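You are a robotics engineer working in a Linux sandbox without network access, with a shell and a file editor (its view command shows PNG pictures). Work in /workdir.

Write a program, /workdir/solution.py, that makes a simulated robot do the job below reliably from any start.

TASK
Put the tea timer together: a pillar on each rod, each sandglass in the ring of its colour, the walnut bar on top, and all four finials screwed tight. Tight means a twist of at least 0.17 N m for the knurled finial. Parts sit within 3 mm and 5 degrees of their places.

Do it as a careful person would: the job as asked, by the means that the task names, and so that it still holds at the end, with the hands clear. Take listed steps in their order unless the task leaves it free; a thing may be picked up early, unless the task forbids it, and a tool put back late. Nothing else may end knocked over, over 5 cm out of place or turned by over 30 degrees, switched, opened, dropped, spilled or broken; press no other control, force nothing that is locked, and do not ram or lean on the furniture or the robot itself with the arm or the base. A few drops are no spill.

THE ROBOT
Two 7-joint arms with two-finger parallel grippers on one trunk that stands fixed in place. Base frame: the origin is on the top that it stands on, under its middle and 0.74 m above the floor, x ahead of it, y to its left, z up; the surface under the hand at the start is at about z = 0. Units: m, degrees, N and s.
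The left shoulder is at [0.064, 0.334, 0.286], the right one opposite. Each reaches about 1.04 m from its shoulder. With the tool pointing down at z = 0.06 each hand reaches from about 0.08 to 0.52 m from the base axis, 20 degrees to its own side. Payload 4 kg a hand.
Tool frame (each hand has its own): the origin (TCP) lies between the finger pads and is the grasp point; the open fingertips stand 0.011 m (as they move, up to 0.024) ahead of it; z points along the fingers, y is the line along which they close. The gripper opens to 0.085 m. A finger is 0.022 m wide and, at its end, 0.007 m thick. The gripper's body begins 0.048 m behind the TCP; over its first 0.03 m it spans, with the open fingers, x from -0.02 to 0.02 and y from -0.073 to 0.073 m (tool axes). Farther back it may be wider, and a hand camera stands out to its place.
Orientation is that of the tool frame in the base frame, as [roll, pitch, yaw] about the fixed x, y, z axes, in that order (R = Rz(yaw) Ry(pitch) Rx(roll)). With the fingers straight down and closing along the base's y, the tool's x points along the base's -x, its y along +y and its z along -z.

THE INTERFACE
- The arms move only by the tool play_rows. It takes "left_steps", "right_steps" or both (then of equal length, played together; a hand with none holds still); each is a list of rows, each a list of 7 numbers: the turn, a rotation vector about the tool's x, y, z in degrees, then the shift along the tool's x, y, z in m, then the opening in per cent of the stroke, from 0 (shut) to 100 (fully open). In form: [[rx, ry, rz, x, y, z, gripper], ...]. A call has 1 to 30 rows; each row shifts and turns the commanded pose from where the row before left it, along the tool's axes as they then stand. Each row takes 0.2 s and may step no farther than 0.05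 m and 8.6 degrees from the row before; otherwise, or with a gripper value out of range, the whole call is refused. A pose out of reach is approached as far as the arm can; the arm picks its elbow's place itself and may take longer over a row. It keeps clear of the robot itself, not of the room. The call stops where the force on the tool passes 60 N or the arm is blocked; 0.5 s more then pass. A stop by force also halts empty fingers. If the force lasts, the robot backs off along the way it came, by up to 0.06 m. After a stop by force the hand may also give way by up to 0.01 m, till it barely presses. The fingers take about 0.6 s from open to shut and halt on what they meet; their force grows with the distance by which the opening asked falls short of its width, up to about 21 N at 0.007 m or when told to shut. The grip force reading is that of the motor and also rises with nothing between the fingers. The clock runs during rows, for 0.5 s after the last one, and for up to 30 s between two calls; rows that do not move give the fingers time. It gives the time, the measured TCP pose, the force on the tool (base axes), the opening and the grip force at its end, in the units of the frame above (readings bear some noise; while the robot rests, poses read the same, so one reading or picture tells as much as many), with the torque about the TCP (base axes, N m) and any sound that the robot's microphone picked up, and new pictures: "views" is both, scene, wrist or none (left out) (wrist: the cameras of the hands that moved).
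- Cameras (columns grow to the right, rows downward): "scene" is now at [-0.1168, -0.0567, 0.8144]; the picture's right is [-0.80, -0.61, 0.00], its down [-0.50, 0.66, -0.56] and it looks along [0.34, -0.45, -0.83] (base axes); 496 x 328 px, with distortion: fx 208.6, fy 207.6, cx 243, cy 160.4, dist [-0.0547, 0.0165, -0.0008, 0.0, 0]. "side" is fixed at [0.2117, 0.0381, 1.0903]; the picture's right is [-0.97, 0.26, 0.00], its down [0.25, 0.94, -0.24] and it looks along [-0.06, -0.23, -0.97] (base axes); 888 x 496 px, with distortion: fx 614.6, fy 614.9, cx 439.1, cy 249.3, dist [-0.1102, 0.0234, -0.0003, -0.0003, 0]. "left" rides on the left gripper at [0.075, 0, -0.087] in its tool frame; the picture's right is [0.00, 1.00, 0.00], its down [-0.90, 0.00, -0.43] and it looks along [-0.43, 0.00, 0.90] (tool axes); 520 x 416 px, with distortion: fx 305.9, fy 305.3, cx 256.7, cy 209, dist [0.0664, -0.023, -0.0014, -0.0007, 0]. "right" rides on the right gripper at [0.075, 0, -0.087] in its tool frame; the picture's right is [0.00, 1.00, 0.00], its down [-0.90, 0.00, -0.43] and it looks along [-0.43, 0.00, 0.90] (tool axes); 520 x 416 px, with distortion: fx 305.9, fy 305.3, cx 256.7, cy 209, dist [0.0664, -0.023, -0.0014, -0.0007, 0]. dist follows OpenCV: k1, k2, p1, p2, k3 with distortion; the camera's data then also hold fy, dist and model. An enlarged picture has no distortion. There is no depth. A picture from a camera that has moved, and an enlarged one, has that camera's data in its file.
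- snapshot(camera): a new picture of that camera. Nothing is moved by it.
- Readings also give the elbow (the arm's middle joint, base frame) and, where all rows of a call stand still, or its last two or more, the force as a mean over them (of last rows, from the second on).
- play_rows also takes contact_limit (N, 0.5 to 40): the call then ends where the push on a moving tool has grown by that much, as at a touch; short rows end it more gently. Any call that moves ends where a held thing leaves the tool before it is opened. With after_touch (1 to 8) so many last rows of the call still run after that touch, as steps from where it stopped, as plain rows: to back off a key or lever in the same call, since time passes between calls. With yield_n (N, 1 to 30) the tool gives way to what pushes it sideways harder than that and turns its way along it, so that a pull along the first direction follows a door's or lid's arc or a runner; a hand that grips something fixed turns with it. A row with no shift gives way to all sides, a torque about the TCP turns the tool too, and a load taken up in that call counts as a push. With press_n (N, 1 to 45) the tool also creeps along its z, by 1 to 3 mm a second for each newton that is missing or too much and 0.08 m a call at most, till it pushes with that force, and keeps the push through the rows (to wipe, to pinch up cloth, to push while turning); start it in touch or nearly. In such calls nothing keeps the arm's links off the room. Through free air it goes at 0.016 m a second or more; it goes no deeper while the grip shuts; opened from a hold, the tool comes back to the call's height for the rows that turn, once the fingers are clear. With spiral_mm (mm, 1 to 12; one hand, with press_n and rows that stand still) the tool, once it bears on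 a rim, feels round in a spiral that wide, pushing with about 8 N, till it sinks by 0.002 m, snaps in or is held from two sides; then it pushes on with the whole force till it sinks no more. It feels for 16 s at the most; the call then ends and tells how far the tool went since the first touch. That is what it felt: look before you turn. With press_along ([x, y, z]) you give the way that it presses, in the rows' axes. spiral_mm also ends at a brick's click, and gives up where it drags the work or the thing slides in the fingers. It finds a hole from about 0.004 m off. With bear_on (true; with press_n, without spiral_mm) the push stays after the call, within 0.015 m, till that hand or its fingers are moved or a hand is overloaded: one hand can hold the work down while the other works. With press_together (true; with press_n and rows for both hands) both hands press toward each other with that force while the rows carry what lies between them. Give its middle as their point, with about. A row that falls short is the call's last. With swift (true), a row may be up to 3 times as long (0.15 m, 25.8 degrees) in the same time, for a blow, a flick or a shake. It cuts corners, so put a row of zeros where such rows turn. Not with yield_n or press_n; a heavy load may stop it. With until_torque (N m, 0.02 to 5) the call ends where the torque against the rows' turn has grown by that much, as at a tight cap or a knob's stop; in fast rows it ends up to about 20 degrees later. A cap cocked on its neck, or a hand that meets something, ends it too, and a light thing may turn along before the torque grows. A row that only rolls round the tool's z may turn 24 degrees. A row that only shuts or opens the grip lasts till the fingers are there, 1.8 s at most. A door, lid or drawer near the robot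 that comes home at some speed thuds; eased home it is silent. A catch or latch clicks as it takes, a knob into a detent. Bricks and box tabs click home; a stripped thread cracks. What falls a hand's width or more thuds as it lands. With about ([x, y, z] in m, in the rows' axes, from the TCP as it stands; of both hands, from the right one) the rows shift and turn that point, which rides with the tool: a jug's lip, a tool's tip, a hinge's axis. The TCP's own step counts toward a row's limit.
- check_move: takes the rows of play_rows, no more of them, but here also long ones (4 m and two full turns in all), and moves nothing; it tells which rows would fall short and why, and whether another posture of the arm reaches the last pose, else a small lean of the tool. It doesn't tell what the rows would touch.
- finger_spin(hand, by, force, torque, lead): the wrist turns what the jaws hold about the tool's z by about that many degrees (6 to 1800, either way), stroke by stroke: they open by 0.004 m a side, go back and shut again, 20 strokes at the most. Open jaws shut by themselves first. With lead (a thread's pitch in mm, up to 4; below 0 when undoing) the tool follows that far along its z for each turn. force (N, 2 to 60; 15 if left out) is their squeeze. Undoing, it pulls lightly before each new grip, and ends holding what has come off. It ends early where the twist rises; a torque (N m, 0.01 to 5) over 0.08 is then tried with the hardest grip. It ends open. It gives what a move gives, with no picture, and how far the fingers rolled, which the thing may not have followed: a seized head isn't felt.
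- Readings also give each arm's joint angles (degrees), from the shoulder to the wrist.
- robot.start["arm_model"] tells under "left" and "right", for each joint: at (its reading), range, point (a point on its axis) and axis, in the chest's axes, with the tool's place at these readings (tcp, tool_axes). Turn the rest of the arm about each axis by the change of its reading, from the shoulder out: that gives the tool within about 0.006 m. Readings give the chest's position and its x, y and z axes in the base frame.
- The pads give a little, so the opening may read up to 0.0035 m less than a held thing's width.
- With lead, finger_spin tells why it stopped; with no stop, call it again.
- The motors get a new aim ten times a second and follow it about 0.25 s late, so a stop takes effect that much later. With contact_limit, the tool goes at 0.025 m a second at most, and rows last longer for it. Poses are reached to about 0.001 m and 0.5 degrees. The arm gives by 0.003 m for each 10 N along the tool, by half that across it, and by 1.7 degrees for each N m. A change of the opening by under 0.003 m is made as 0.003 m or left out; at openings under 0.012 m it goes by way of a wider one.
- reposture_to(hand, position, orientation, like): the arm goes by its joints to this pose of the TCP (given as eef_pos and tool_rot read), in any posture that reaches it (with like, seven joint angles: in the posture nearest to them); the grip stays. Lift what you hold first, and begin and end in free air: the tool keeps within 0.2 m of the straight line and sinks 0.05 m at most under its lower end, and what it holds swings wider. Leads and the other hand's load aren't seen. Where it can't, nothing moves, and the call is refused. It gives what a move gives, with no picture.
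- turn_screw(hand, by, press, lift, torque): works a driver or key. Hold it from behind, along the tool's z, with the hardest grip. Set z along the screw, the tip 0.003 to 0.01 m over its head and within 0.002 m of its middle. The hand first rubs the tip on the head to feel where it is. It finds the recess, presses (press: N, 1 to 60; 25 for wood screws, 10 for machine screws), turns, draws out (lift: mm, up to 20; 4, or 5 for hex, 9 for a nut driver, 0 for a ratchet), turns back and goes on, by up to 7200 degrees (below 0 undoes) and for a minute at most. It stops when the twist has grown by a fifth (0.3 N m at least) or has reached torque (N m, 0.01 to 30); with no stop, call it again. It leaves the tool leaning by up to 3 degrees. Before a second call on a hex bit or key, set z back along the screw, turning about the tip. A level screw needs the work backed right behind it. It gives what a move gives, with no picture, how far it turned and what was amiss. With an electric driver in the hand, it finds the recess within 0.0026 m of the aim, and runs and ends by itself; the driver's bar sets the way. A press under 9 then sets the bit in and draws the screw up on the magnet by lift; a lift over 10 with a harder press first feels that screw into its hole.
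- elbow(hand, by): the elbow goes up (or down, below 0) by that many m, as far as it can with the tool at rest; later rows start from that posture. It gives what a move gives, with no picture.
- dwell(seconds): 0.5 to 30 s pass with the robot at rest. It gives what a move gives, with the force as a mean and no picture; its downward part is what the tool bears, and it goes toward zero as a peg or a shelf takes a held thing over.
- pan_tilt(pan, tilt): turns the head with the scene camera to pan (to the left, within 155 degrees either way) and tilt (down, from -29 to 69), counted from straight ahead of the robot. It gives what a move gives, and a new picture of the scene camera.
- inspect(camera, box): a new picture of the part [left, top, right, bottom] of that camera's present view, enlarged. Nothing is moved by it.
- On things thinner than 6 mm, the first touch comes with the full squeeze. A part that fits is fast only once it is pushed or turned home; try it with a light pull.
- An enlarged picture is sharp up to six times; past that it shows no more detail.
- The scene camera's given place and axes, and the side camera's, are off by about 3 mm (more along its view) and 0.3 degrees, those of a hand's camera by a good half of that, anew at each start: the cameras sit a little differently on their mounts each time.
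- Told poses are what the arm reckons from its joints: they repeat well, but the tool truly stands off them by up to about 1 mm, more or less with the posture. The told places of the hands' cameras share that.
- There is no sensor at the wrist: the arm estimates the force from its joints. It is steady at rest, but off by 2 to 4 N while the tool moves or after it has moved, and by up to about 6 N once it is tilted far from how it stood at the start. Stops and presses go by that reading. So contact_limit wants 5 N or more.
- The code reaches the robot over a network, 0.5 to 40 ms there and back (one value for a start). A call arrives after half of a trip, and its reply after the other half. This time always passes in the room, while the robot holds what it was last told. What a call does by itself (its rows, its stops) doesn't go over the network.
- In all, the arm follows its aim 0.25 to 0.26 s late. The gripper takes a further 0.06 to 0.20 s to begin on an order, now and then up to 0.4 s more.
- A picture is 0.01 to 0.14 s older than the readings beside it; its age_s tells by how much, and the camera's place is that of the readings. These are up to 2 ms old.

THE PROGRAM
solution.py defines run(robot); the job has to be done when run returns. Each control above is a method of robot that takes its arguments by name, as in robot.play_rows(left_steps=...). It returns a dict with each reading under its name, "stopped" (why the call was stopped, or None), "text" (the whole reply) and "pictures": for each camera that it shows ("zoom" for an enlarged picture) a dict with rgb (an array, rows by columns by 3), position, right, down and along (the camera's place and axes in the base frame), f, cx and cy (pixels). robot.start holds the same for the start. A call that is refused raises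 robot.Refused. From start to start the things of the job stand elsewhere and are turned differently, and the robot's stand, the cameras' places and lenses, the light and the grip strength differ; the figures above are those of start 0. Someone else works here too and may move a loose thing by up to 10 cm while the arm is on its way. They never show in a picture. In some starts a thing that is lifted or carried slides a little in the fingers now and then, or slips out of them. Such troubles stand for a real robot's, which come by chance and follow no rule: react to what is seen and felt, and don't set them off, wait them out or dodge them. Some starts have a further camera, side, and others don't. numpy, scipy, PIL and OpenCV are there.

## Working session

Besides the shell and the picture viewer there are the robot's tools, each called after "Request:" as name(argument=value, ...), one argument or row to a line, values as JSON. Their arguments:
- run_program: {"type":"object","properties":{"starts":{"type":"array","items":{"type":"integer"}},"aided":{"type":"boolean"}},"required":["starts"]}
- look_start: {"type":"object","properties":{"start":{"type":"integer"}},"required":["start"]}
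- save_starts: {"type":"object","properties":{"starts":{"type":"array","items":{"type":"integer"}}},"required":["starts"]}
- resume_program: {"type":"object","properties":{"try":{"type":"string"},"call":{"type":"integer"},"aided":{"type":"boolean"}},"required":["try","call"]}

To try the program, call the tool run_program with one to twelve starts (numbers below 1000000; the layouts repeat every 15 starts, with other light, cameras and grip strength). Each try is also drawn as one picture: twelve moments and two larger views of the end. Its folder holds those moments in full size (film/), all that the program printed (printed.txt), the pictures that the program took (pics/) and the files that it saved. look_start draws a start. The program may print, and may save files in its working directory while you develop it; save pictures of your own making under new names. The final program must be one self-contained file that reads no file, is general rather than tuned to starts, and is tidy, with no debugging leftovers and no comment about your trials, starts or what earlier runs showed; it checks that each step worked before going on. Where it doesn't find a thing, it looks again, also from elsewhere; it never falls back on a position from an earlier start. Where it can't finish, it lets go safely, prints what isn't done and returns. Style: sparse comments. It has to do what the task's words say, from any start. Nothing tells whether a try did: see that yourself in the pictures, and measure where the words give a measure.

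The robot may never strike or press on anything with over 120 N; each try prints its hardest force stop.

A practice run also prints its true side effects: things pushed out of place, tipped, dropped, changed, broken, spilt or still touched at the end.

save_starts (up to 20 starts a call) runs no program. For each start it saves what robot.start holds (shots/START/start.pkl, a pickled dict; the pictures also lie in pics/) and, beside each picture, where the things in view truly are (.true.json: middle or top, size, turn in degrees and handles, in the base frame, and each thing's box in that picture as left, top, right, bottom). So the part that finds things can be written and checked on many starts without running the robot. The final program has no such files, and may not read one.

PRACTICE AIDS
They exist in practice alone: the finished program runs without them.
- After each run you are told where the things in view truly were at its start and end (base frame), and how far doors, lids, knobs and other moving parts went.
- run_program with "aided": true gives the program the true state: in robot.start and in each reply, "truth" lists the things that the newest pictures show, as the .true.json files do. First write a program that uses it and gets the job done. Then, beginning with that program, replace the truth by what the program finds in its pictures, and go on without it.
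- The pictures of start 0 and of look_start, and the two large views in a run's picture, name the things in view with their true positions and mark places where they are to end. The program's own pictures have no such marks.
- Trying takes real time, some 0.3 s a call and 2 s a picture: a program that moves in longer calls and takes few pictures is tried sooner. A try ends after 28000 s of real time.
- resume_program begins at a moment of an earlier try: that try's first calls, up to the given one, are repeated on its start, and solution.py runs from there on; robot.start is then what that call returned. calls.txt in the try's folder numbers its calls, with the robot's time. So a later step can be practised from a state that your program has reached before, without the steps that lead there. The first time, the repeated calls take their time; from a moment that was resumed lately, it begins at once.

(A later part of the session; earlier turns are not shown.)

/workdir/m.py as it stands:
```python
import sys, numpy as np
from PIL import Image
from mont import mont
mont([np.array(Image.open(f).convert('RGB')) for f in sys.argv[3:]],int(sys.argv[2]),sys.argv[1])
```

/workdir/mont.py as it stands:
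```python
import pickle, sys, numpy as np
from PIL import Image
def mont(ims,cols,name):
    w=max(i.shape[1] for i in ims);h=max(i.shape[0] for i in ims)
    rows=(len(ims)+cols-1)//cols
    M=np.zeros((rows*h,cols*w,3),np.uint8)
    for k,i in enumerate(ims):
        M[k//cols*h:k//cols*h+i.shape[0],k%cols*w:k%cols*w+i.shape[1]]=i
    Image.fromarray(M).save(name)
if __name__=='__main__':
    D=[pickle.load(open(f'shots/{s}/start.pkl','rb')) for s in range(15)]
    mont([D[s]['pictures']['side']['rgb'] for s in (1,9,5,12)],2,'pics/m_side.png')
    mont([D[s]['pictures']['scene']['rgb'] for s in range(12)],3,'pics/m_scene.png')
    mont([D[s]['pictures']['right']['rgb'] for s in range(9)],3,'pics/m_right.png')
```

View /workdir/pics/a.png

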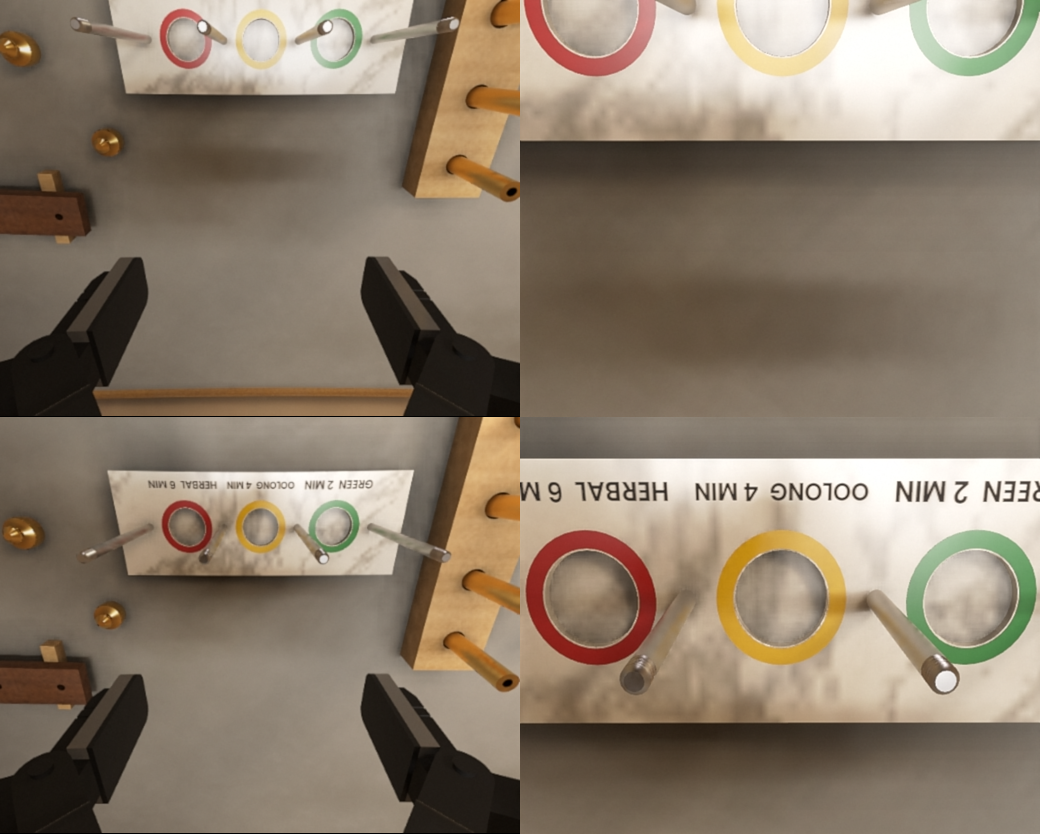

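View /workdir/pics/b.png

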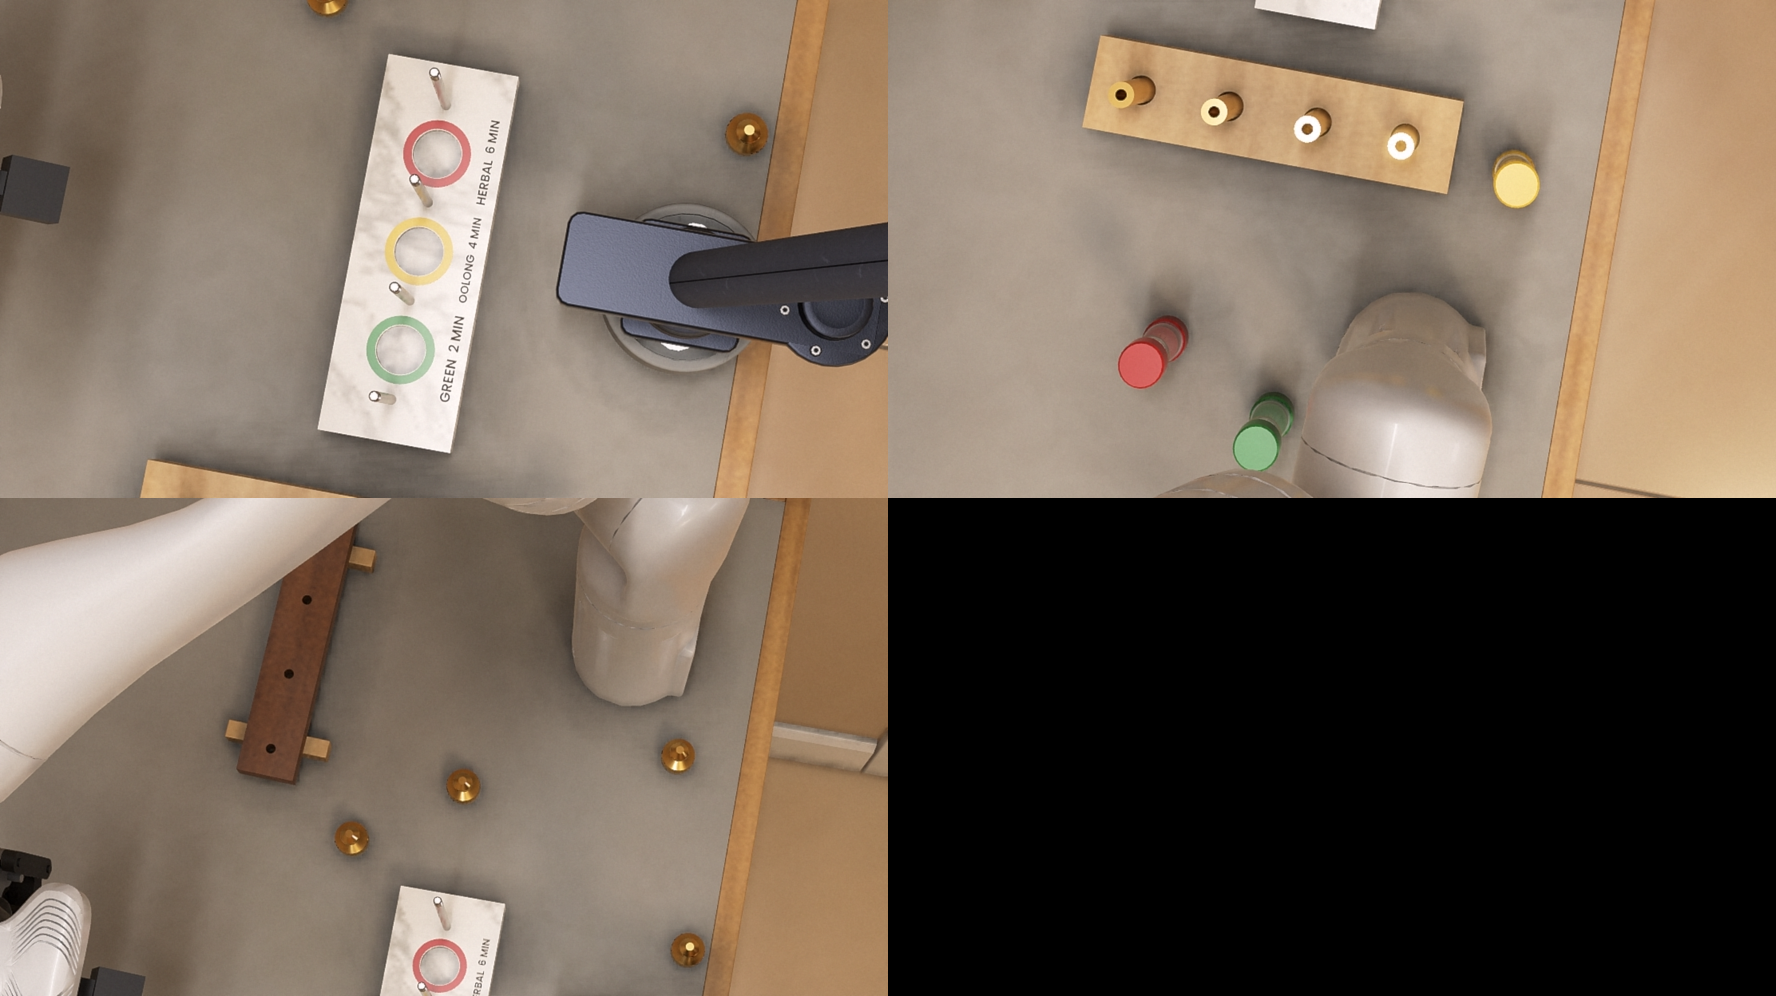

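View /workdir/runs/003_start1/film.png

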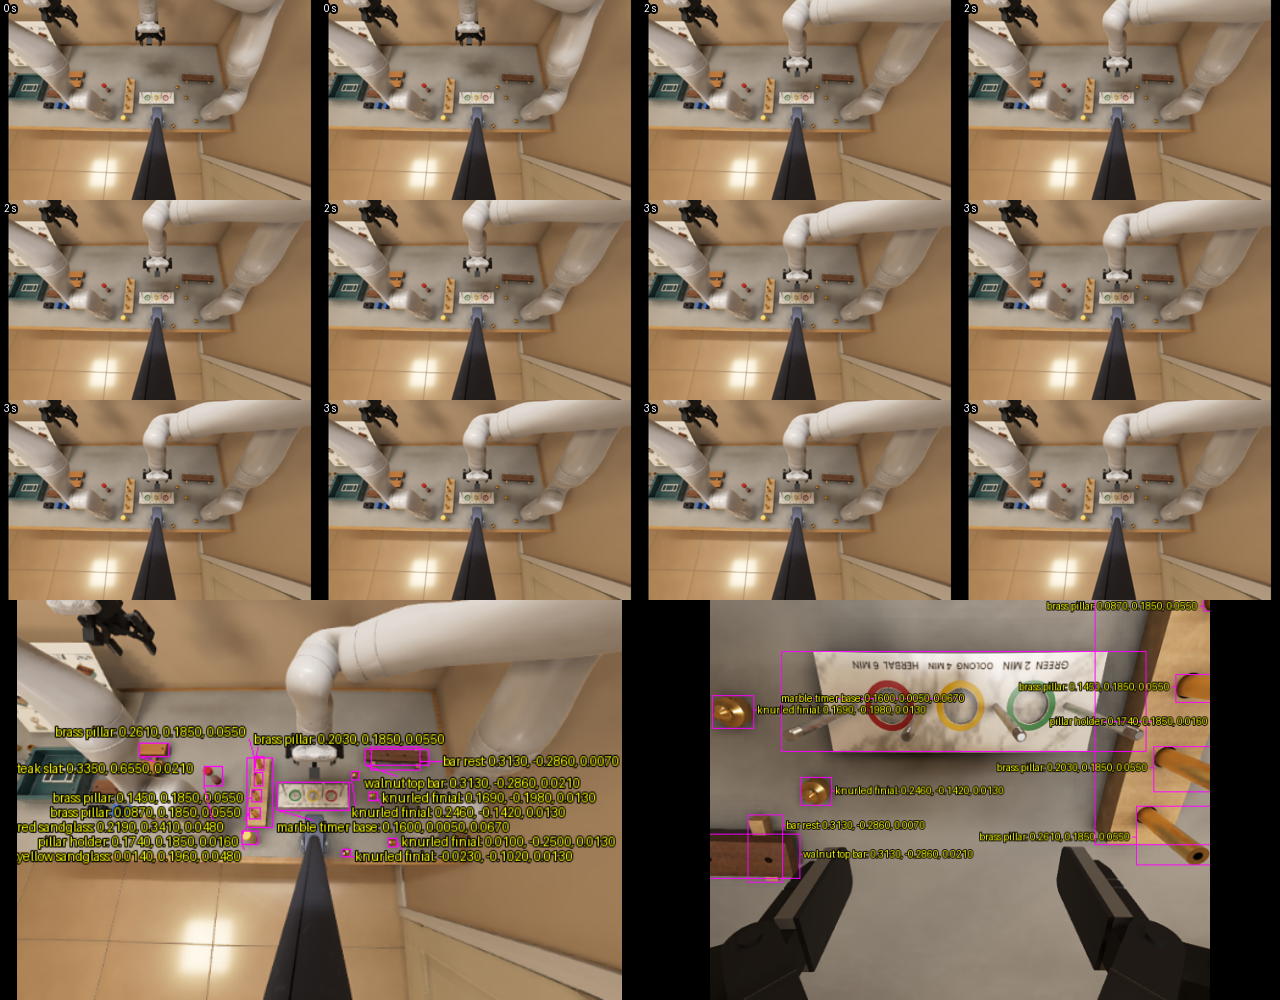

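```bash
cd /workdir; cat > kin0.py <<'E'
import pickle, numpy as np
from scipy.spatial.transform import Rotation as Ro
np.set_printoptions(precision=4,suppress=True,linewidth=150)
for s in (0,1,9):
  d=pickle.load(open(f'shots/{s}/start.pkl','rb'))
  for h in ('left','right'):
    m=d['arm_model'][h]
    P=np.array(m['point']);A=np.array(m['axis']);q=np.radians(m['at'])
    T=np.eye(4);pts=[];ax=[]
    for i in range(7):
        pts.append(T[:3,:3]@P[i]+T[:3,3]);ax.append(T[:3,:3]@A[i])
        R=Ro.from_rotvec(-q[i]*A[i]/np.linalg.norm(A[i])).as_matrix()
        M=np.eye(4);M[:3,:3]=R;M[:3,3]=P[i]-R@P[i];T=T@M
    print(s,h);print(np.c_[np.array(pts)+d['chest position'],np.array(ax)]);print('tcp',T[:3,:3]@m['tcp']+T[:3,3]+d['chest position'],(T[:3,:3]@np.array(m['tool_axes']).T).T.round(3).tolist())
E
python3 kin0.py | head -60
```

```text
0 left
[[ 0.06    0.33    0.1576  0.      0.     -1.    ]
 [ 0.06    0.3354  0.2859 -0.      1.      0.    ]
 [ 0.06    0.3418  0.4963 -0.0001  0.      1.    ]
 [ 0.06    0.3354  0.7067 -0.0001  1.     -0.    ]
 [ 0.0599  0.3289  0.9151 -0.0002  0.      1.    ]
 [ 0.0599  0.3288  1.021  -0.0001  1.     -0.    ]
 [ 0.0598  0.3286  1.1885 -0.0002  0.0001  1.    ]]
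tcp [0.0598 0.3286 1.3305] [[-1.0, -0.0, -0.0], [0.0, -1.0, 0.0], [-0.0, 0.0, 1.0]]
0 right
[[ 0.06   -0.33    0.1576  0.      0.      1.    ]
 [ 0.0599 -0.3354  0.2859  0.0001  1.      0.    ]
 [ 0.06   -0.3418  0.4963 -0.      0.     -1.    ]
 [ 0.06   -0.3354  0.7067  0.0001  1.     -0.    ]
 [ 0.06   -0.329   0.9151  0.     -0.     -1.0001]
 [ 0.06   -0.3288  1.021   0.0002  1.     -0.0001]
 [ 0.06   -0.3286  1.1885 -0.     -0.     -1.    ]]
tcp [ 0.06   -0.3285  1.3305] [[-1.0, 0.0, 0.0], [-0.0, -1.0, 0.0], [0.0, 0.0, 1.0]]
1 left
[[ 0.0601  0.33    0.1574  0.      0.     -1.    ]
 [ 0.0601  0.3354  0.2857  0.0001  1.      0.    ]
 [ 0.0601  0.3417  0.4961 -0.     -0.      1.    ]
 [ 0.0601  0.3353  0.7065  0.0001  1.      0.0001]
 [ 0.0601  0.329   0.9149 -0.     -0.      1.    ]
 [ 0.0601  0.3288  1.0209  0.0002  1.      0.    ]
 [ 0.06    0.3286  1.1884 -0.0001  0.      1.    ]]
tcp [0.06   0.3286 1.3304] [[-1.0, 0.0, -0.0], [-0.0, -1.0, 0.0], [-0.0, 0.0, 1.0]]
1 right
[[ 0.0601 -0.33    0.1574  0.      0.      1.    ]
 [ 0.0601 -0.3354  0.2857 -0.0001  1.      0.    ]
 [ 0.0601 -0.3417  0.4961  0.      0.     -1.    ]
 [ 0.0601 -0.3354  0.7065 -0.0001  1.      0.    ]
 [ 0.0601 -0.329   0.9149 -0.      0.0001 -1.    ]
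 [ 0.0601 -0.3289  1.0209 -0.0001  1.      0.    ]
 [ 0.0601 -0.3286  1.1884  0.      0.     -1.    ]]
tcp [ 0.0601 -0.3287  1.3304] [[-1.0, -0.0, -0.0], [0.0, -1.0, -0.0], [-0.0, -0.0, 1.0]]
9 left
[[ 0.06    0.3298  0.1578  0.      0.     -1.    ]
 [ 0.06    0.3352  0.2861  0.      1.      0.    ]
 [ 0.06    0.3415  0.4965  0.0001 -0.      1.0001]
 [ 0.0601  0.3352  0.7068 -0.0001  1.     -0.    ]
 [ 0.06    0.3288  0.9153  0.0001 -0.      1.    ]
 [ 0.06    0.3286  1.0211 -0.0001  1.      0.    ]
 [ 0.06    0.3284  1.1886  0.0002  0.      1.    ]]
tcp [0.06   0.3284 1.3306] [[-1.0, -0.0, 0.0], [0.0, -1.0, 0.0], [0.0, 0.0, 1.0]]
9 right
[[ 0.06   -0.3302  0.1578  0.      0.      1.    ]
 [ 0.06   -0.3355  0.2861  0.      1.      0.    ]
 [ 0.06   -0.3419  0.4965  0.      0.0001 -1.    ]
 [ 0.06   -0.3356  0.7069  0.0001  1.      0.0001]
 [ 0.0599 -0.3293  0.9152  0.0001  0.0001 -1.    ]
 [ 0.0599 -0.3291  1.0212  0.      1.      0.0001]
 [ 0.0599 -0.3289  1.1887 -0.0001  0.0001 -1.    ]]
tcp [ 0.06   -0.329   1.3307] [[-1.0, -0.0, 0.0], [0.0, -1.0, -0.0], [0.0, -0.0, 1.0]]
```

```bash
cd /workdir; cat > devlib.py <<'E'
import numpy as np, pickle, time
from scipy.spatial.transform import Rotation as Ro
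np.set_printoptions(precision=4,suppress=True,linewidth=170)
def tool(yaw,tilt=0):
    "yaw: heading of the tool's x (camera side); tilt>0 leans the wrist toward the camera side"
    return Ro.from_euler('z',yaw,degrees=True)*Ro.from_euler('y',tilt,degrees=True)*Ro.from_euler('x',180,degrees=True)
class Dev:
    def __init__(s,robot):
        s.robot=robot; s.r=robot.start; s.g={'left':100,'right':100}
    def pose(s,h):
        return np.array(s.r[h+'_eef_pos']), Ro.from_euler('xyz',s.r[h+'_tool_rot'],degrees=True)
    def rows(s,h,p,R,g=None,step=0.045,start=None,deg=8):
        p0,R0=start or s.pose(h); p=np.array(p,float)
        g=s.g[h] if g is None else g
        n=int(np.ceil(max(np.linalg.norm(p-p0)/step,np.degrees((R0.inv()*R).magnitude())/deg,1)))
        w=(R0.inv()*R).as_rotvec()/n
        out=[];Rc=R0
        for i in range(n):
            out.append(list(np.degrees(w))+list(Rc.inv().apply((p-p0)/n))+[g]); Rc=Rc*Ro.from_rotvec(w)
        return [[float(v) for v in x] for x in out]
    def play(s,h,rw,**k):
        s.r=s.robot.play_rows(**{h+'_steps':rw},**k); s.g[h]=rw[-1][6]; return s.r
    def show(s,h,tag=''):
        r=s.r
        print(tag,'t',r['time_s'],r[h+'_eef_pos'],r[h+'_tool_rot'],'F',r[h+'_ft_force'],'gap',r[h+'_finger_gap'],r[h+'_gripper_force'],'q',r[h+'_joint angles'],'stop',r['stopped'],s.extra(r))
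    def extra(s,r):
        return [l for l in r['text'].split('\n') if not l.startswith(('time_s','left_','right_','chest','head','left joints','right joints'))]
    def move(s,h,p,R,g=None,step=0.045,quiet=False,**k):
        rw=s.rows(h,p,R,g,step)
        for i in range(0,len(rw),30): s.play(h,rw[i:i+30],**k)
        if not quiet: s.show(h,f'move {np.array(p)}')
        return s.r
    def grip(s,h,g,n=1):
        s.play(h,[[0,0,0,0,0,0,g]]*n); s.show(h,f'grip {g}')
    def zoom(s,cam,pt,half,pic=None):
        pic=pic or s.robot.snapshot(camera=cam)['pictures'][cam]
        d=np.array(pt)-pic['position'];z=d@pic['along']
        u=pic['cx']+pic['f']*(d@pic['right'])/z; v=pic['cy']+pic['f']*(d@pic['down'])/z
        a=half*pic['f']/z; H,W=pic['rgb'].shape[:2]
        box=[int(max(0,u-a*W/H)),int(max(0,v-a)),int(min(W,u+a*W/H)),int(min(H,v+a))]
        return s.robot.inspect(camera=cam,box=box)['pictures']['zoom']
E
cat > exp.py <<'E'
def run(robot):
    D=Dev(robot); h='right'
    for p,R in (([0.3,0,0.2],tool(180)),([0.36,0,0.1],tool(90)),([0.16,0.7,0.1],tool(180)),([0.06,-0.2,0.1],tool(180)),([0.0,0.0,0.3],tool(180)),([0.141,0.377,0.1],tool(180))):
        c=robot.check_move(right_steps=D.rows(h,p,R,step=4,deg=180)); print(p,repr(c['text']))
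    # base from above at several yaws
    for yaw in (180,135,90,45,0):
        D.move(h,[0.2 if yaw==180 else 0.16,0.005,0.19],tool(yaw),views='wrist')
        D.zoom(h,[0.16,0.005,0.022],0.06,D.r['pictures'][h])
    # oblique view of the base
    D.move(h,[0.27,0.005,0.19],tool(0))
    D.move(h,[0.27,0.005,0.12],tool(0,35),views='wrist'); pic=D.r['pictures'][h]
    D.zoom(h,[0.16,0.005,0.022],0.035,pic); D.zoom(h,[0.16,0.034,0.125],0.015,pic)
    # finial
    D.move(h,[0.3,-0.142,0.15],tool(0,35))
    D.move(h,[0.3,-0.142,0.06],tool(0,45),views='wrist'); pic=D.r['pictures'][h]
    D.zoom(h,[0.246,-0.142,0.013],0.018,pic)
    D.move(h,[0.36,-0.23,0.15],tool(0,35))
    D.move(h,[0.36,-0.23,0.08],tool(0,35),views='wrist'); pic=D.r['pictures'][h]
    D.zoom(h,[0.313,-0.21,0.02],0.035,pic)
    D.move(h,[0.33,0,0.2],tool(0,35))
    D.move(h,[0.32,0.185,0.2],tool(0,35))
    D.move(h,[0.32,0.185,0.1],tool(0,35),views='wrist'); pic=D.r['pictures'][h]
    D.zoom(h,[0.261,0.185,0.09],0.018,pic); D.zoom(h,[0.261,0.185,0.032],0.02,pic)
    D.move(h,[0.3,0.2,0.16],tool(-45,35))
    D.move(h,[0.28,0.28,0.09],tool(-45,45),views='wrist'); pic=D.r['pictures'][h]
    D.zoom(h,[0.219,0.341,0.05],0.05,pic)
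E
cat devlib.py exp.py > solution.py
```

```text
(no output)
```

Request:
run_program(
  starts=[1],
)

```text
start 1: the program ran to its end; ended at 24 s after 34 calls; force stops 0; side effects: none; picture: runs/004_start1/film.png
truly, at the start (base frame, m): brass pillar middle [0.087, 0.185, 0.055], turned -90.0 degrees; brass pillar middle [0.145, 0.185, 0.055], turned -90.0 degrees; brass pillar middle [0.203, 0.185, 0.055], turned -90.0 degrees; brass pillar middle [0.261, 0.185, 0.055], turned -90.0 degrees; green sandglass middle [0.141, 0.377, 0.048], turned -95.0 degrees; yellow sandglass middle [0.014, 0.196, 0.048], turned -106.0 degrees; red sandglass middle [0.219, 0.341, 0.048], turned -82.0 degrees; walnut top bar middle [0.313, -0.286, 0.021], turned -92.0 degrees; knurled finial middle [-0.023, -0.102, 0.013], turned -72.0 degrees; knurled finial middle [0.01, -0.25, 0.013], turned -108.0 degrees; knurled finial middle [0.169, -0.198, 0.013], turned -84.0 degrees; knurled finial middle [0.246, -0.142, 0.013], turned -127.0 degrees; marble timer base middle [0.16, 0.005, 0.067], turned -90.0 degrees; pillar holder middle [0.174, 0.185, 0.016], turned -90.0 degrees; teak slat middle [0.335, 0.655, 0.021], turned -90.0 degrees; teak slat middle [0.26, 0.655, 0.021], turned -90.0 degrees
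truly, at the end (base frame, m): brass pillar middle [0.087, 0.185, 0.055], turned -90.0 degrees; brass pillar middle [0.145, 0.185, 0.055], turned -90.0 degrees; brass pillar middle [0.203, 0.185, 0.055], turned -90.0 degrees; brass pillar middle [0.261, 0.185, 0.055], turned -90.0 degrees; green sandglass middle [0.141, 0.377, 0.048], turned -95.0 degrees; yellow sandglass middle [0.014, 0.196, 0.048], turned -106.0 degrees; red sandglass middle [0.219, 0.341, 0.048], turned -82.0 degrees; walnut top bar middle [0.313, -0.286, 0.021], turned -92.0 degrees; knurled finial middle [-0.023, -0.102, 0.013], turned -72.0 degrees; knurled finial middle [0.01, -0.25, 0.013], turned -108.0 degrees; knurled finial middle [0.169, -0.198, 0.013], turned -84.0 degrees; knurled finial middle [0.246, -0.142, 0.013], turned -127.0 degrees; pillar holder middle [0.174, 0.185, 0.016], turned -90.0 degrees; copper pipe middle [0.11, 0.525, 0.108], turned -90.0 degrees; pipe holder middle [0.11, 0.525, 0.023], turned -90.0 degrees; marble timer base middle [0.16, 0.005, 0.067], turned -90.0 degrees
.1901] [180.0, 0.1, 135.0] F [1.8, -0.2, 0.0] gap 0.0852 0.1 q [74.5, 14.1, 1.7, 114.0, -0.5, 51.9, 62.4] stop None []
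move [0.16  0.005 0.19 ] t 5.5 [0.1596, 0.0053, 0.1904] [-179.8, 0.0, 90.0] F [-0.1, -1.8, 0.7] gap 0.0852 0.0 q [82.2, 14.0, 11.1, 114.3, -3.6, 52.1, 20.8] stop None []
move [0.16  0.005 0.19 ] t 7.3 [0.1598, 0.0054, 0.1902] [-179.7, 0.0, 44.7] F [0.4, -0.5, 1.3] gap 0.0852 0.1 q [87.5, 14.1, 17.7, 114.6, -5.7, 52.0, -22.1] stop None []
move [0.16  0.005 0.19 ] t 9.0 [0.1603, 0.0047, 0.1897] [179.9, -0.2, 0.3] F [1.1, -0.9, 0.4] gap 0.0852 0.1 q [95.5, 14.7, 27.3, 114.9, -8.1, 52.3, -63.7] stop None []
move [0.27  0.005 0.19 ] t 10.3 [0.2705, 0.0041, 0.1905] [179.8, 0.1, 0.0] F [-0.2, -0.5, 0.6] gap 0.0852 0.0 q [80.4, 20.7, 30.3, 106.9, -12.4, 55.9, -44.7] stop None []
move [0.27  0.005 0.12 ] t 11.8 [0.2701, 0.0065, 0.1205] [-179.5, 35.0, 0.4] F [0.7, -1.2, 1.2] gap 0.0852 0.2 q [52.1, 43.8, 18.7, 91.7, -32.8, 79.8, -19.0] stop None []
move [ 0.3   -0.142  0.15 ] t 13.2 [0.2992, -0.1427, 0.15] [180.0, 34.9, -0.3] F [1.4, 0.7, 0.3] gap 0.0852 0.1 q [39.9, 35.9, 23.8, 102.4, -23.2, 80.4, -4.9] stop None []
move [ 0.3   -0.142  0.06 ] t 14.4 [0.2999, -0.142, 0.0595] [179.9, 45.1, 0.1] F [0.9, 0.1, -0.2] gap 0.0852 0.0 q [35.0, 53.1, 20.4, 96.9, -27.4, 80.4, 1.2] stop None []
move [ 0.36 -0.23  0.15] t 15.7 [0.3595, -0.2304, 0.1511] [-179.8, 34.8, -0.1] F [0.1, 0.4, 0.4] gap 0.0852 0.1 q [29.0, 39.4, 27.5, 96.2, -18.2, 84.6, 6.0] stop None []
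move [ 0.36 -0.23  0.08] t 16.8 [0.3598, -0.2307, 0.0792] [179.8, 35.2, -0.1] F [1.1, -0.6, 1.3] gap 0.0852 0.0 q [27.4, 46.9, 25.1, 98.3, -20.8, 75.8, 8.1] stop None []
move [0.33 0.   0.2 ] t 18.7 [0.3286, 0.0005, 0.2003] [179.7, 35.1, -0.1] F [-0.2, -0.5, 0.6] gap 0.0852 0.1 q [48.5, 42.4, 22.1, 77.1, -30.0, 96.1, -21.9] stop None []
move [0.32  0.185 0.2  ] t 20.4 [0.3199, 0.1853, 0.1995] [179.9, 35.0, 0.3] F [0.4, 0.2, 1.1] gap 0.0852 0.0 q [54.3, 60.4, 16.6, 37.7, -39.2, 108.3, -46.5] stop None []
move [0.32  0.185 0.1  ] t 21.5 [0.3211, 0.1851, 0.1006] [-180.0, 34.8, -0.2] F [0.4, -0.4, 1.0] gap 0.0852 0.1 q [55.4, 65.2, 17.6, 46.1, -39.7, 97.2, -39.7] stop None []
move [0.3  0.2  0.16] t 23.3 [0.301, 0.1988, 0.1596] [179.9, 35.4, -45.1] F [0.5, 0.0, 0.1] gap 0.0852 0.0 q [60.3, 44.3, 22.7, 82.6, -55.9, 69.8, -60.9] stop None []
move [0.28 0.28 0.09] t 24.4 [0.2796, 0.2816, 0.09] [-180.0, 44.7, -45.1] F [-1.1, -0.1, 0.2] gap 0.0852 0.1 q [58.9, 57.4, 16.1, 74.4, -67.1, 67.0, -56.5] stop None []
```

```bash
cd /workdir; P=runs/004_start1; head -7 $P/printed.txt; ls $P/pics | grep png | tr '\n' ' '; cat $P/pics/02*_zoom.json | head -3; python3 m.py pics/a.png 3 $(ls $P/pics/*_zoom.png | tail -8) $P/pics/011_right.png
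```

```text
[0.3, 0, 0.2] 'every row is in reach'
[0.36, 0, 0.1] 'every row is in reach'
[0.16, 0.7, 0.1] 'right hand would fall short: row 1 (row 1: joint 4 at its end (1 is at the shoulder); short by 0.393 m and 0.0 degrees; no clear posture reaches the last pose from here)'
[0.06, -0.2, 0.1] 'right hand would fall short: row 1 (row 1: joint 4 at its end (1 is at the shoulder); short by 0.078 m and 0.0 degrees; no clear posture reaches the last pose from here; it does with the tool turned by [-15.0, 0.0, 0.0] degrees about the base axes)'
[0.0, 0.0, 0.3] "right hand would fall short: row 1 (row 1: the arm would meet the robot's body; short by 0.041 m and 0.0 degrees; no clear posture reaches the last pose from here; it does with the tool turned by [-30.0, 0.0, 0.0] degrees about the base axes)"
[0.141, 0.377, 0.1] 'right hand would fall short: row 1 (row 1: the arm would meet the other arm; short by 0.123 m and 0.0 degrees; no clear posture reaches the last pose from here)'
move [0.2   0.005 0.19 ] t 1.9 [0.1997, 0.0045, 0.1897] [180.0, 0.1, 180.0] F [-0.5, -0.6, 1.0] gap 0.0852 0.2 q [62.3, 15.8, -6.1, 111.8, 2.2, 52.4, 110.5] stop None []
000_left.png 000_right.png 000_scene.png 000_side.png 007_right.png 008_zoom.png 009_right.png 010_zoom.png 011_right.png 013_zoom.png 014_right.png 015_zoom.png 016_right.png 017_zoom.png 019_right.png 021_zoom.png 022_zoom.png 024_right.png 025_zoom.png 027_right.png 028_zoom.png 032_right.png 033_zoom.png 034_zoom.png 036_right.png 038_zoom.png {"position": [0.3832, 0.0064, 0.1498], "right": [0.0001, -1.0, -0.008], "down": [-0.4927, -0.007, 0.8702], "along": [-0.8702, 0.0039, -0.4927], "f": 1532.9, "cx": 248.3, "cy": 220.8, "age_s": 0.043}{"position": [0.3829, 0.006, 0.1493], "right": [-0.0004, -1.0, -0.0077], "down": [-0.4924,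 -0.0064, 0.8704], "along": [-0.8704, 0.0042, -0.4924], "f": 2863.5, "cx": 636.4, "cy": -996.7, "age_s": 0.016}{"position": [0.4158, -0.1415, 0.0686], "right": [0.002, -1.0, 0.0011], "down": [-0.3327, 0.0004, 0.9431], "along": [-0.9431, -0.0023, -0.3327], "f": 2068.4, "cx": 260.9, "cy": 164.6, "age_s": 0.032}{"position": [0.4726, -0.2302, 0.1085], "right": [-0.0019, -1.0, 0.0018], "down": [-0.49, 0.0025, 0.8717], "along": [-0.8717, 0.0008, -0.49], "f": 1089.4, "cx": 380.1, "cy": 203.1, "age_s": 0.041}
```

View /workdir/pics/a.png

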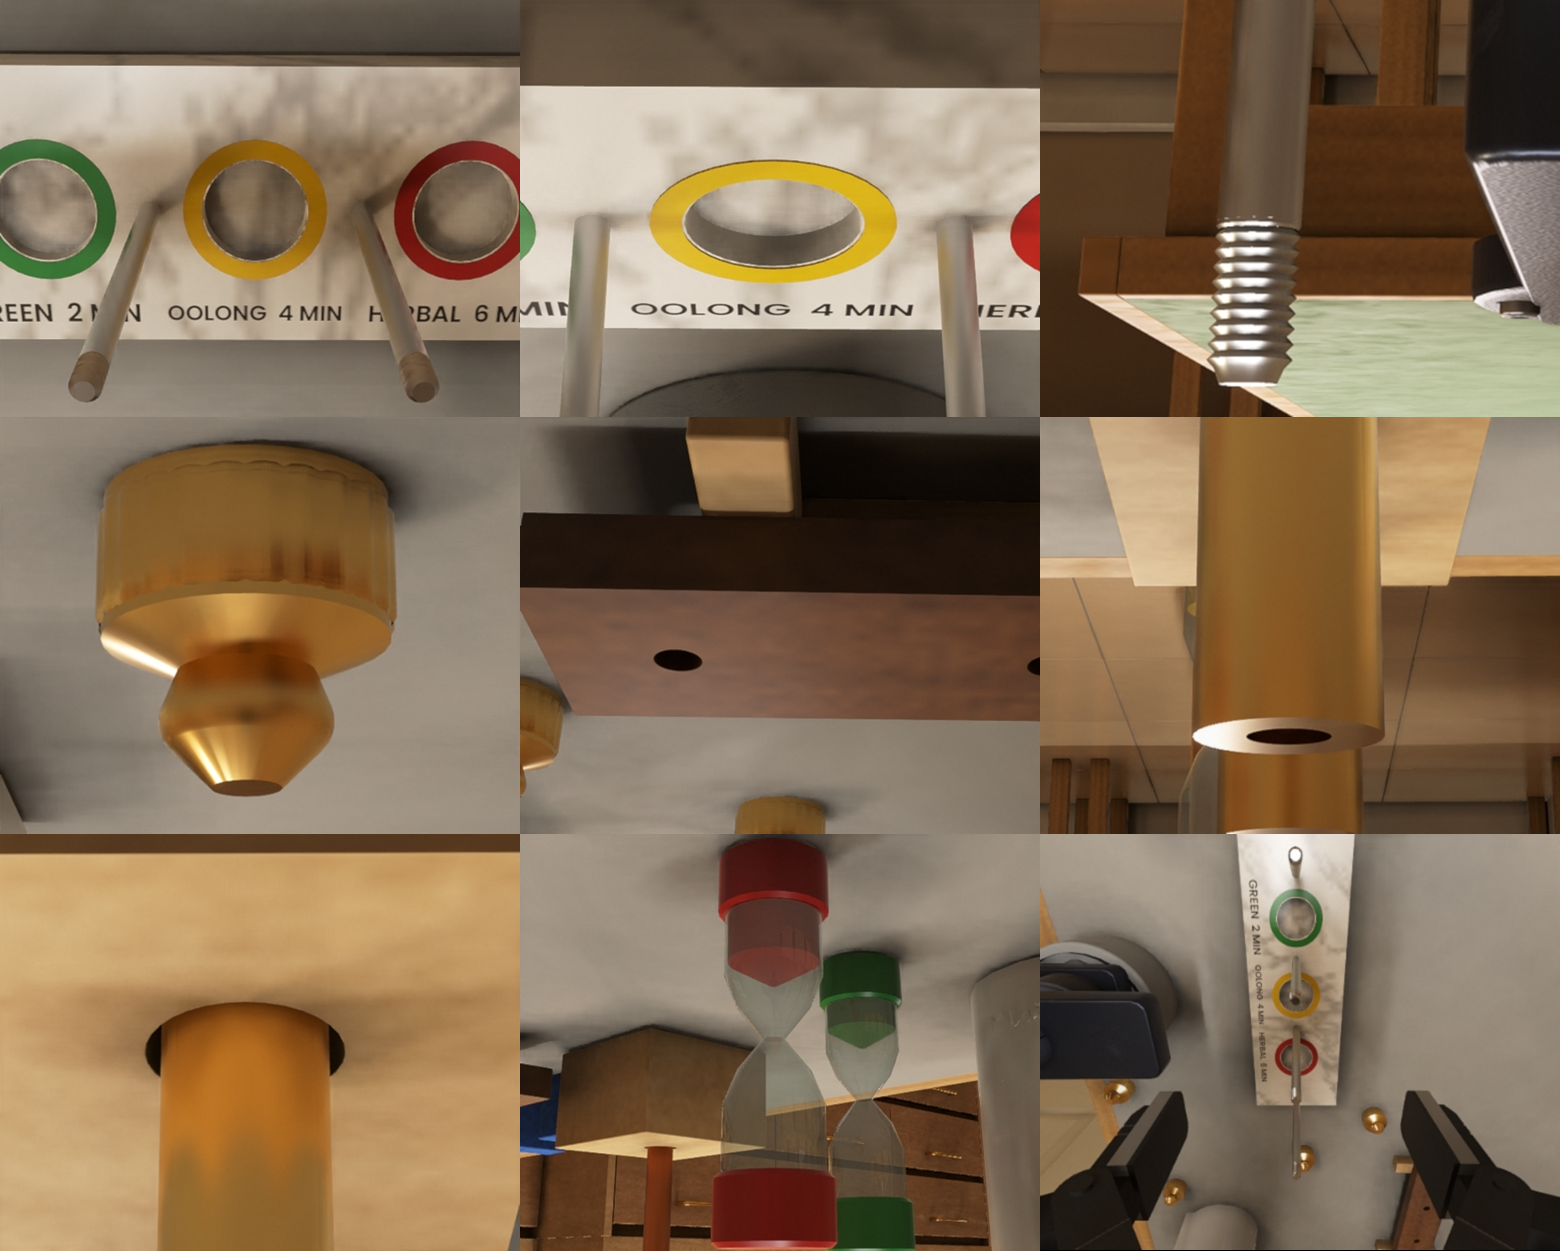

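```bash
cd /workdir; cat > meas0.py <<'E'
import json, numpy as np, cv2
from PIL import Image
from scipy.optimize import least_squares
from scipy.spatial.transform import Rotation as Ro
from scipy.ndimage import map_coordinates, gaussian_filter1d
np.set_printoptions(precision=5,suppress=True,linewidth=170)
P='runs/004_start1/pics/'
def load(n):
    d=json.load(open(P+n+'.json')); d['rgb']=np.array(Image.open(P+n+'.png').convert('RGB')); return d
def proj(d,X,e):
    R=np.array([d['right'],d['down'],d['along']]).T; u,_,vt=np.linalg.svd(R); R=u@vt
    p=np.array(d['position'])+R@e[:3]; R=R@Ro.from_rotvec(e[3:6]).as_matrix()
    c=(X-p)@R; x,y=c[:,0]/c[:,2],c[:,1]/c[:,2]
    if 'dist' in d:
        k1,k2,p1,p2,k3=d['dist']; r=x*x+y*y; g=1+k1*r+k2*r*r
        x,y=x*g+2*p1*x*y+p2*(r+2*x*x), y*g+p1*(r+2*y*y)+2*p2*x*y
    return np.c_[d['cx']+d['f']*x,d['cy']+d.get('fy',d['f'])*y]+OFF
OFF=0
pics=[load(n) for n in ('008_zoom','010_zoom','013_zoom','015_zoom','017_zoom','021_zoom')]
t=np.linspace(0,2*np.pi,60,endpoint=False)
def model(x,dt=0):
    cx,cy,cz,yaw,sp,r=x[6:12]
    return np.vstack([np.c_[cx+k*sp*np.cos(yaw)+r*np.cos(t+dt),cy+k*sp*np.sin(yaw)+r*np.sin(t+dt),cz+0*t] for k in(-1,0,1)])
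x=np.r_[np.zeros(6),0.16,0.005,0.022,-np.pi/2,0.058,0.02]
for w in (14,10,6,3,3):
    obs=[]
    for d in pics:
        u=proj(d,model(x),x); tn=proj(d,model(x,0.01),x)-u; n=np.c_[tn[:,1],-tn[:,0]]; n/=np.linalg.norm(n,axis=1)[:,None]
        xo=x.copy(); xo[11]+=0.001; n*=np.sign(((proj(d,model(xo),x)-u)*n).sum(1))[:,None]
        im=d['rgb'].astype(float); im=im/np.median(im.reshape(-1,3),0); f=im.max(2)-im.min(2)
        s=np.arange(-w-2,w+2.01,0.25); pts=u[:,None]+s[None,:,None]*n[:,None]
        pr=map_coordinates(f,[pts[...,1],pts[...,0]],order=1,cval=np.nan); g=-gaussian_filter1d(pr,4,axis=1,order=1)
        ok=np.isfinite(g).all(1); g=np.nan_to_num(g); k=g.argmax(1); ok&=g.max(1)>0.012
        obs.append((ok,u+s[k][:,None]*n,n))
    def res(x): return np.concatenate([((proj(d,model(x),x)-q)*n).sum(1)[ok] for d,(ok,q,n) in zip(pics,obs)]+[x[:3]/0.002,x[3:6]/0.004])
    r=least_squares(res,x,loss='cauchy',f_scale=0.7,x_scale=0.001); x=r.x
    print(w,x,np.median(abs(r.fun)),len(r.fun))
for d,(ok,q,n) in zip(pics,obs):
    e=((proj(d,model(x),x)-q)*n).sum(1)[ok]; c=np.linalg.lstsq(n[ok],e,rcond=None)[0]; print(d['f'],ok.sum(),c,np.median(abs(e-n[ok]@c)))
def back(n,uv,z=None,xp=None):
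    d=load(n); R=np.array([d['right'],d['down'],d['along']]).T; p=np.array(d['position'])+R@x[:3]; R=R@Ro.from_rotvec(x[3:6]).as_matrix()
    out=[]
    for u,v in uv:
        r=R@[(u-d['cx'])/d['f'],(v-d['cy'])/d['f'],1]
        out.append(p+r*((z-p[2])/r[2] if z is not None else (xp-p[0])/r[0]))
    return np.array(out)*1000
zb=x[8]
print('seat inner',back('021_zoom',[(165,222),(342,222),(253,179),(253,267)],z=zb))
print('seat floor far',back('021_zoom',[(253,267),(253,237)],xp=0.16-0.0147))
print('slab edges',back('021_zoom',[(253,86),(253,329)],z=zb))
print('rod feet',back('021_zoom',[(55,218),(90,218),(417,220),(449,220)],xp=0.16))
print('rod tip',back('022_zoom',[(194,383),(240,383),(169,357),(252,357),(180,218),(264,218)],xp=0.16))
print('finial',back('025_zoom',[(106,65),(389,72),(101,86),(394,88),(96,196),(397,198),(99,215),(394,220),(178,251),(318,251),(160,304),(335,304),(210,371),(283,371)],xp=0.246))
print('pillar top',back('033_zoom',[(153,319),(345,319),(206,319),(292,319)],xp=0.261))
print('holder hole',back('034_zoom',[(146,215),(345,215),(161,215),(330,215)],xp=0.261))
print('bar',back('028_zoom',[(134,243),(182,243),(158,171),(158,295)],z=0.027), back('028_zoom',[(158,171),(158,96)],xp=0.3376))
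E
python3 meas0.py
```

```text
14 [ 0.00137  0.00033  0.00091  0.00456  0.00101  0.00643  0.1601   0.00503  0.02338 -1.57624  0.06017  0.02031] 0.4328380567242789 751
10 [ 0.00105  0.0006   0.00038  0.00486  0.0025   0.0052   0.16007  0.00498  0.0236  -1.57459  0.06027  0.02045] 0.2784037327418819 742
6 [ 0.00105  0.00064  0.00045  0.00508  0.00246  0.00529  0.16007  0.00498  0.02358 -1.57475  0.06026  0.02044] 0.262467102174174 756
3 [ 0.00105  0.00064  0.00048  0.00511  0.00248  0.00525  0.16007  0.00498  0.02357 -1.57468  0.06025  0.02044] 0.25360752422570426 751
3 [ 0.00108  0.00064  0.00048  0.00513  0.00236  0.00526  0.16007  0.00498  0.02357 -1.5747   0.06025  0.02044] 0.25436654281867227 751
860.9 116 [-0.1033   0.21365] 0.29043352997429167
919.3 151 [-0.19599 -0.158  ] 0.2742441119329406
924.4 116 [0.28047 0.32879] 0.1756115456380717
919.3 143 [ 0.01454 -0.55741] 0.21034523635538793
919.3 146 [0.17879 0.39834] 0.16369984382046965
1532.9 73 [-0.24648 -0.04243] 0.1781948643308091
seat inner [[161.1669   19.57143  23.56877]
 [161.26989  -9.85895  23.56877]
 [174.94569   4.96522  23.56877]
 [145.33283   4.90113  23.56877]]
seat floor far [[145.3       4.90107  23.55125]
 [145.3       4.90558  17.52689]]
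slab edges [[200.65011   5.02084  23.56877]
 [120.40564   4.84719  23.56877]]
rod feet [[160.       38.08943  22.16678]
 [160.       32.22829  22.15506]
 [160.      -22.5045   22.43164]
 [160.      -27.85794  22.42093]]
rod tip [[160.       36.18752 133.88217]
 [160.       32.96346 133.87607]
 [160.       38.07692 132.23333]
 [160.       32.23577 132.22232]
 [160.       38.0382  123.16473]
 [160.       31.9945  123.15357]]
finial [[ 246.      -129.79494   -1.02617]
 [ 246.      -154.78914   -0.2123 ]
 [ 246.      -129.39155    0.97034]
 [ 246.      -155.18716    1.31113]
 [ 246.      -129.15621   11.2027 ]
 [ 246.      -155.15362   11.54141]
 [ 246.      -129.44902   12.93292]
 [ 246.      -154.83724   13.53923]
 [ 246.      -136.27106   16.21862]
 [ 246.      -148.25178   16.29146]
 [ 246.      -134.77602   20.91417]
 [ 246.      -149.61755   21.00542]
 [ 246.      -139.02405   26.76858]
 [ 246.      -145.14565   26.80674]]
pillar top [[261.      193.05841  98.13038]
 [261.      176.93845  98.24021]
 [261.      188.60692  98.16071]
 [261.      181.38652  98.2099 ]]
holder hole [[261.      194.46578  31.31743]
 [261.      175.34508  31.50151]
 [261.      193.02365  31.33131]
 [261.      176.78547  31.48764]]
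bar [[ 315.59397 -191.69615   27.     ]
 [ 315.46315 -199.4379    27.     ]
 [ 337.87186 -199.57877   27.     ]
 [ 295.61484 -191.98888   27.     ]] [[ 337.6     -199.51446   26.83398]
 [ 337.6     -198.2835    13.63402]]
```

```bash
cd /workdir
cat > exp.py <<'E'
def T(D,name,near):
    c=[t for t in D.r.get('truth',[]) if name in t['name']]
    c.sort(key=lambda t:np.linalg.norm(np.array(t['centre'][:2])-near[:2]))
    if c: print('   truth',c[0])
def run(robot):
    D=Dev(robot); h='right'
    def fine(p,R,**k):
        for i in range(2): D.move(h,p,R,**k)
    # how small moves behave
    D.move(h,[0.261,0.185,0.2],tool(0),g=45)
    for d in ([0.0003,0,0],[0.0003,0,0],[0,0.0003,0],[0,-0.0005,0],[0,0,0],[0,0,0]):
        D.play(h,[[0,0,0]+d+[45]]); D.show(h,str(d))
    fine([0.261,0.185,0.2],tool(0))
    D.move(h,[0.261,0.185,0.093],tool(0),step=0.03); D.move(h,[0.261,0.185,0.093],tool(0),views='wrist')
    D.grip(h,0)
    D.move(h,[0.261,0.185,0.235],tool(0),step=0.03,views='wrist'); T(D,'pillar',np.array([0.261,0.185]))
    fine([0.16,0.095,0.235],tool(0)); 
    D.move(h,[0.16,0.095,0.219],tool(0),views='wrist'); T(D,'pillar',np.array([0.16,0.095]))
    D.zoom(h,[0.16,0.095,0.145],0.025,D.r['pictures'][h])
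    D.move(h,[0.16,0.095,0.2],tool(0),step=0.005,contact_limit=6,views='wrist'); T(D,'pillar',np.array([0.16,0.095]))
    D.move(h,[0.16,0.095,0.098],tool(0),step=0.01,contact_limit=6,views='wrist'); T(D,'pillar',np.array([0.16,0.095]))
    D.grip(h,45)
    D.move(h,[0.16,0.095,0.2],tool(0),views='wrist'); T(D,'pillar',np.array([0.16,0.095]))
    # finial onto a bare rod
    fine([0.246,-0.142,0.2],tool(0))
    D.move(h,[0.246,-0.142,0.06],tool(0),g=55)
    D.move(h,[0.246,-0.142,0.0],tool(0),step=0.005,contact_limit=6,views='wrist')
    p,R=D.pose(h); D.move(h,[0.246,-0.142,p[2]+0.004],tool(0))
    D.grip(h,0)
    D.move(h,[0.246,-0.142,0.18],tool(0),views='wrist'); T(D,'finial',np.array([0.246,-0.142]))
    fine([0.16,-0.085,0.18],tool(0)); D.move(h,[0.16,-0.085,0.165],tool(0),views='wrist')
    D.zoom(h,[0.16,-0.085,0.14],0.025,D.r['pictures'][h])
    D.move(h,[0.16,-0.085,0.14],tool(0),step=0.003,contact_limit=6,views='wrist'); T(D,'finial',np.array([0.16,-0.085]))
    for i in range(2):
        D.r=robot.finger_spin(hand=h,by=720,lead=1.0,torque=0.22); D.show(h,'spin')
        D.r=robot.play_rows(right_steps=[[0,0,0,0,0,0,D.r['right_finger_gap']/0.085*100]],views='wrist');T(D,'finial',np.array([0.16,-0.085]))
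E
cat devlib.py exp.py > solution.py
```

```text
(no output)
```

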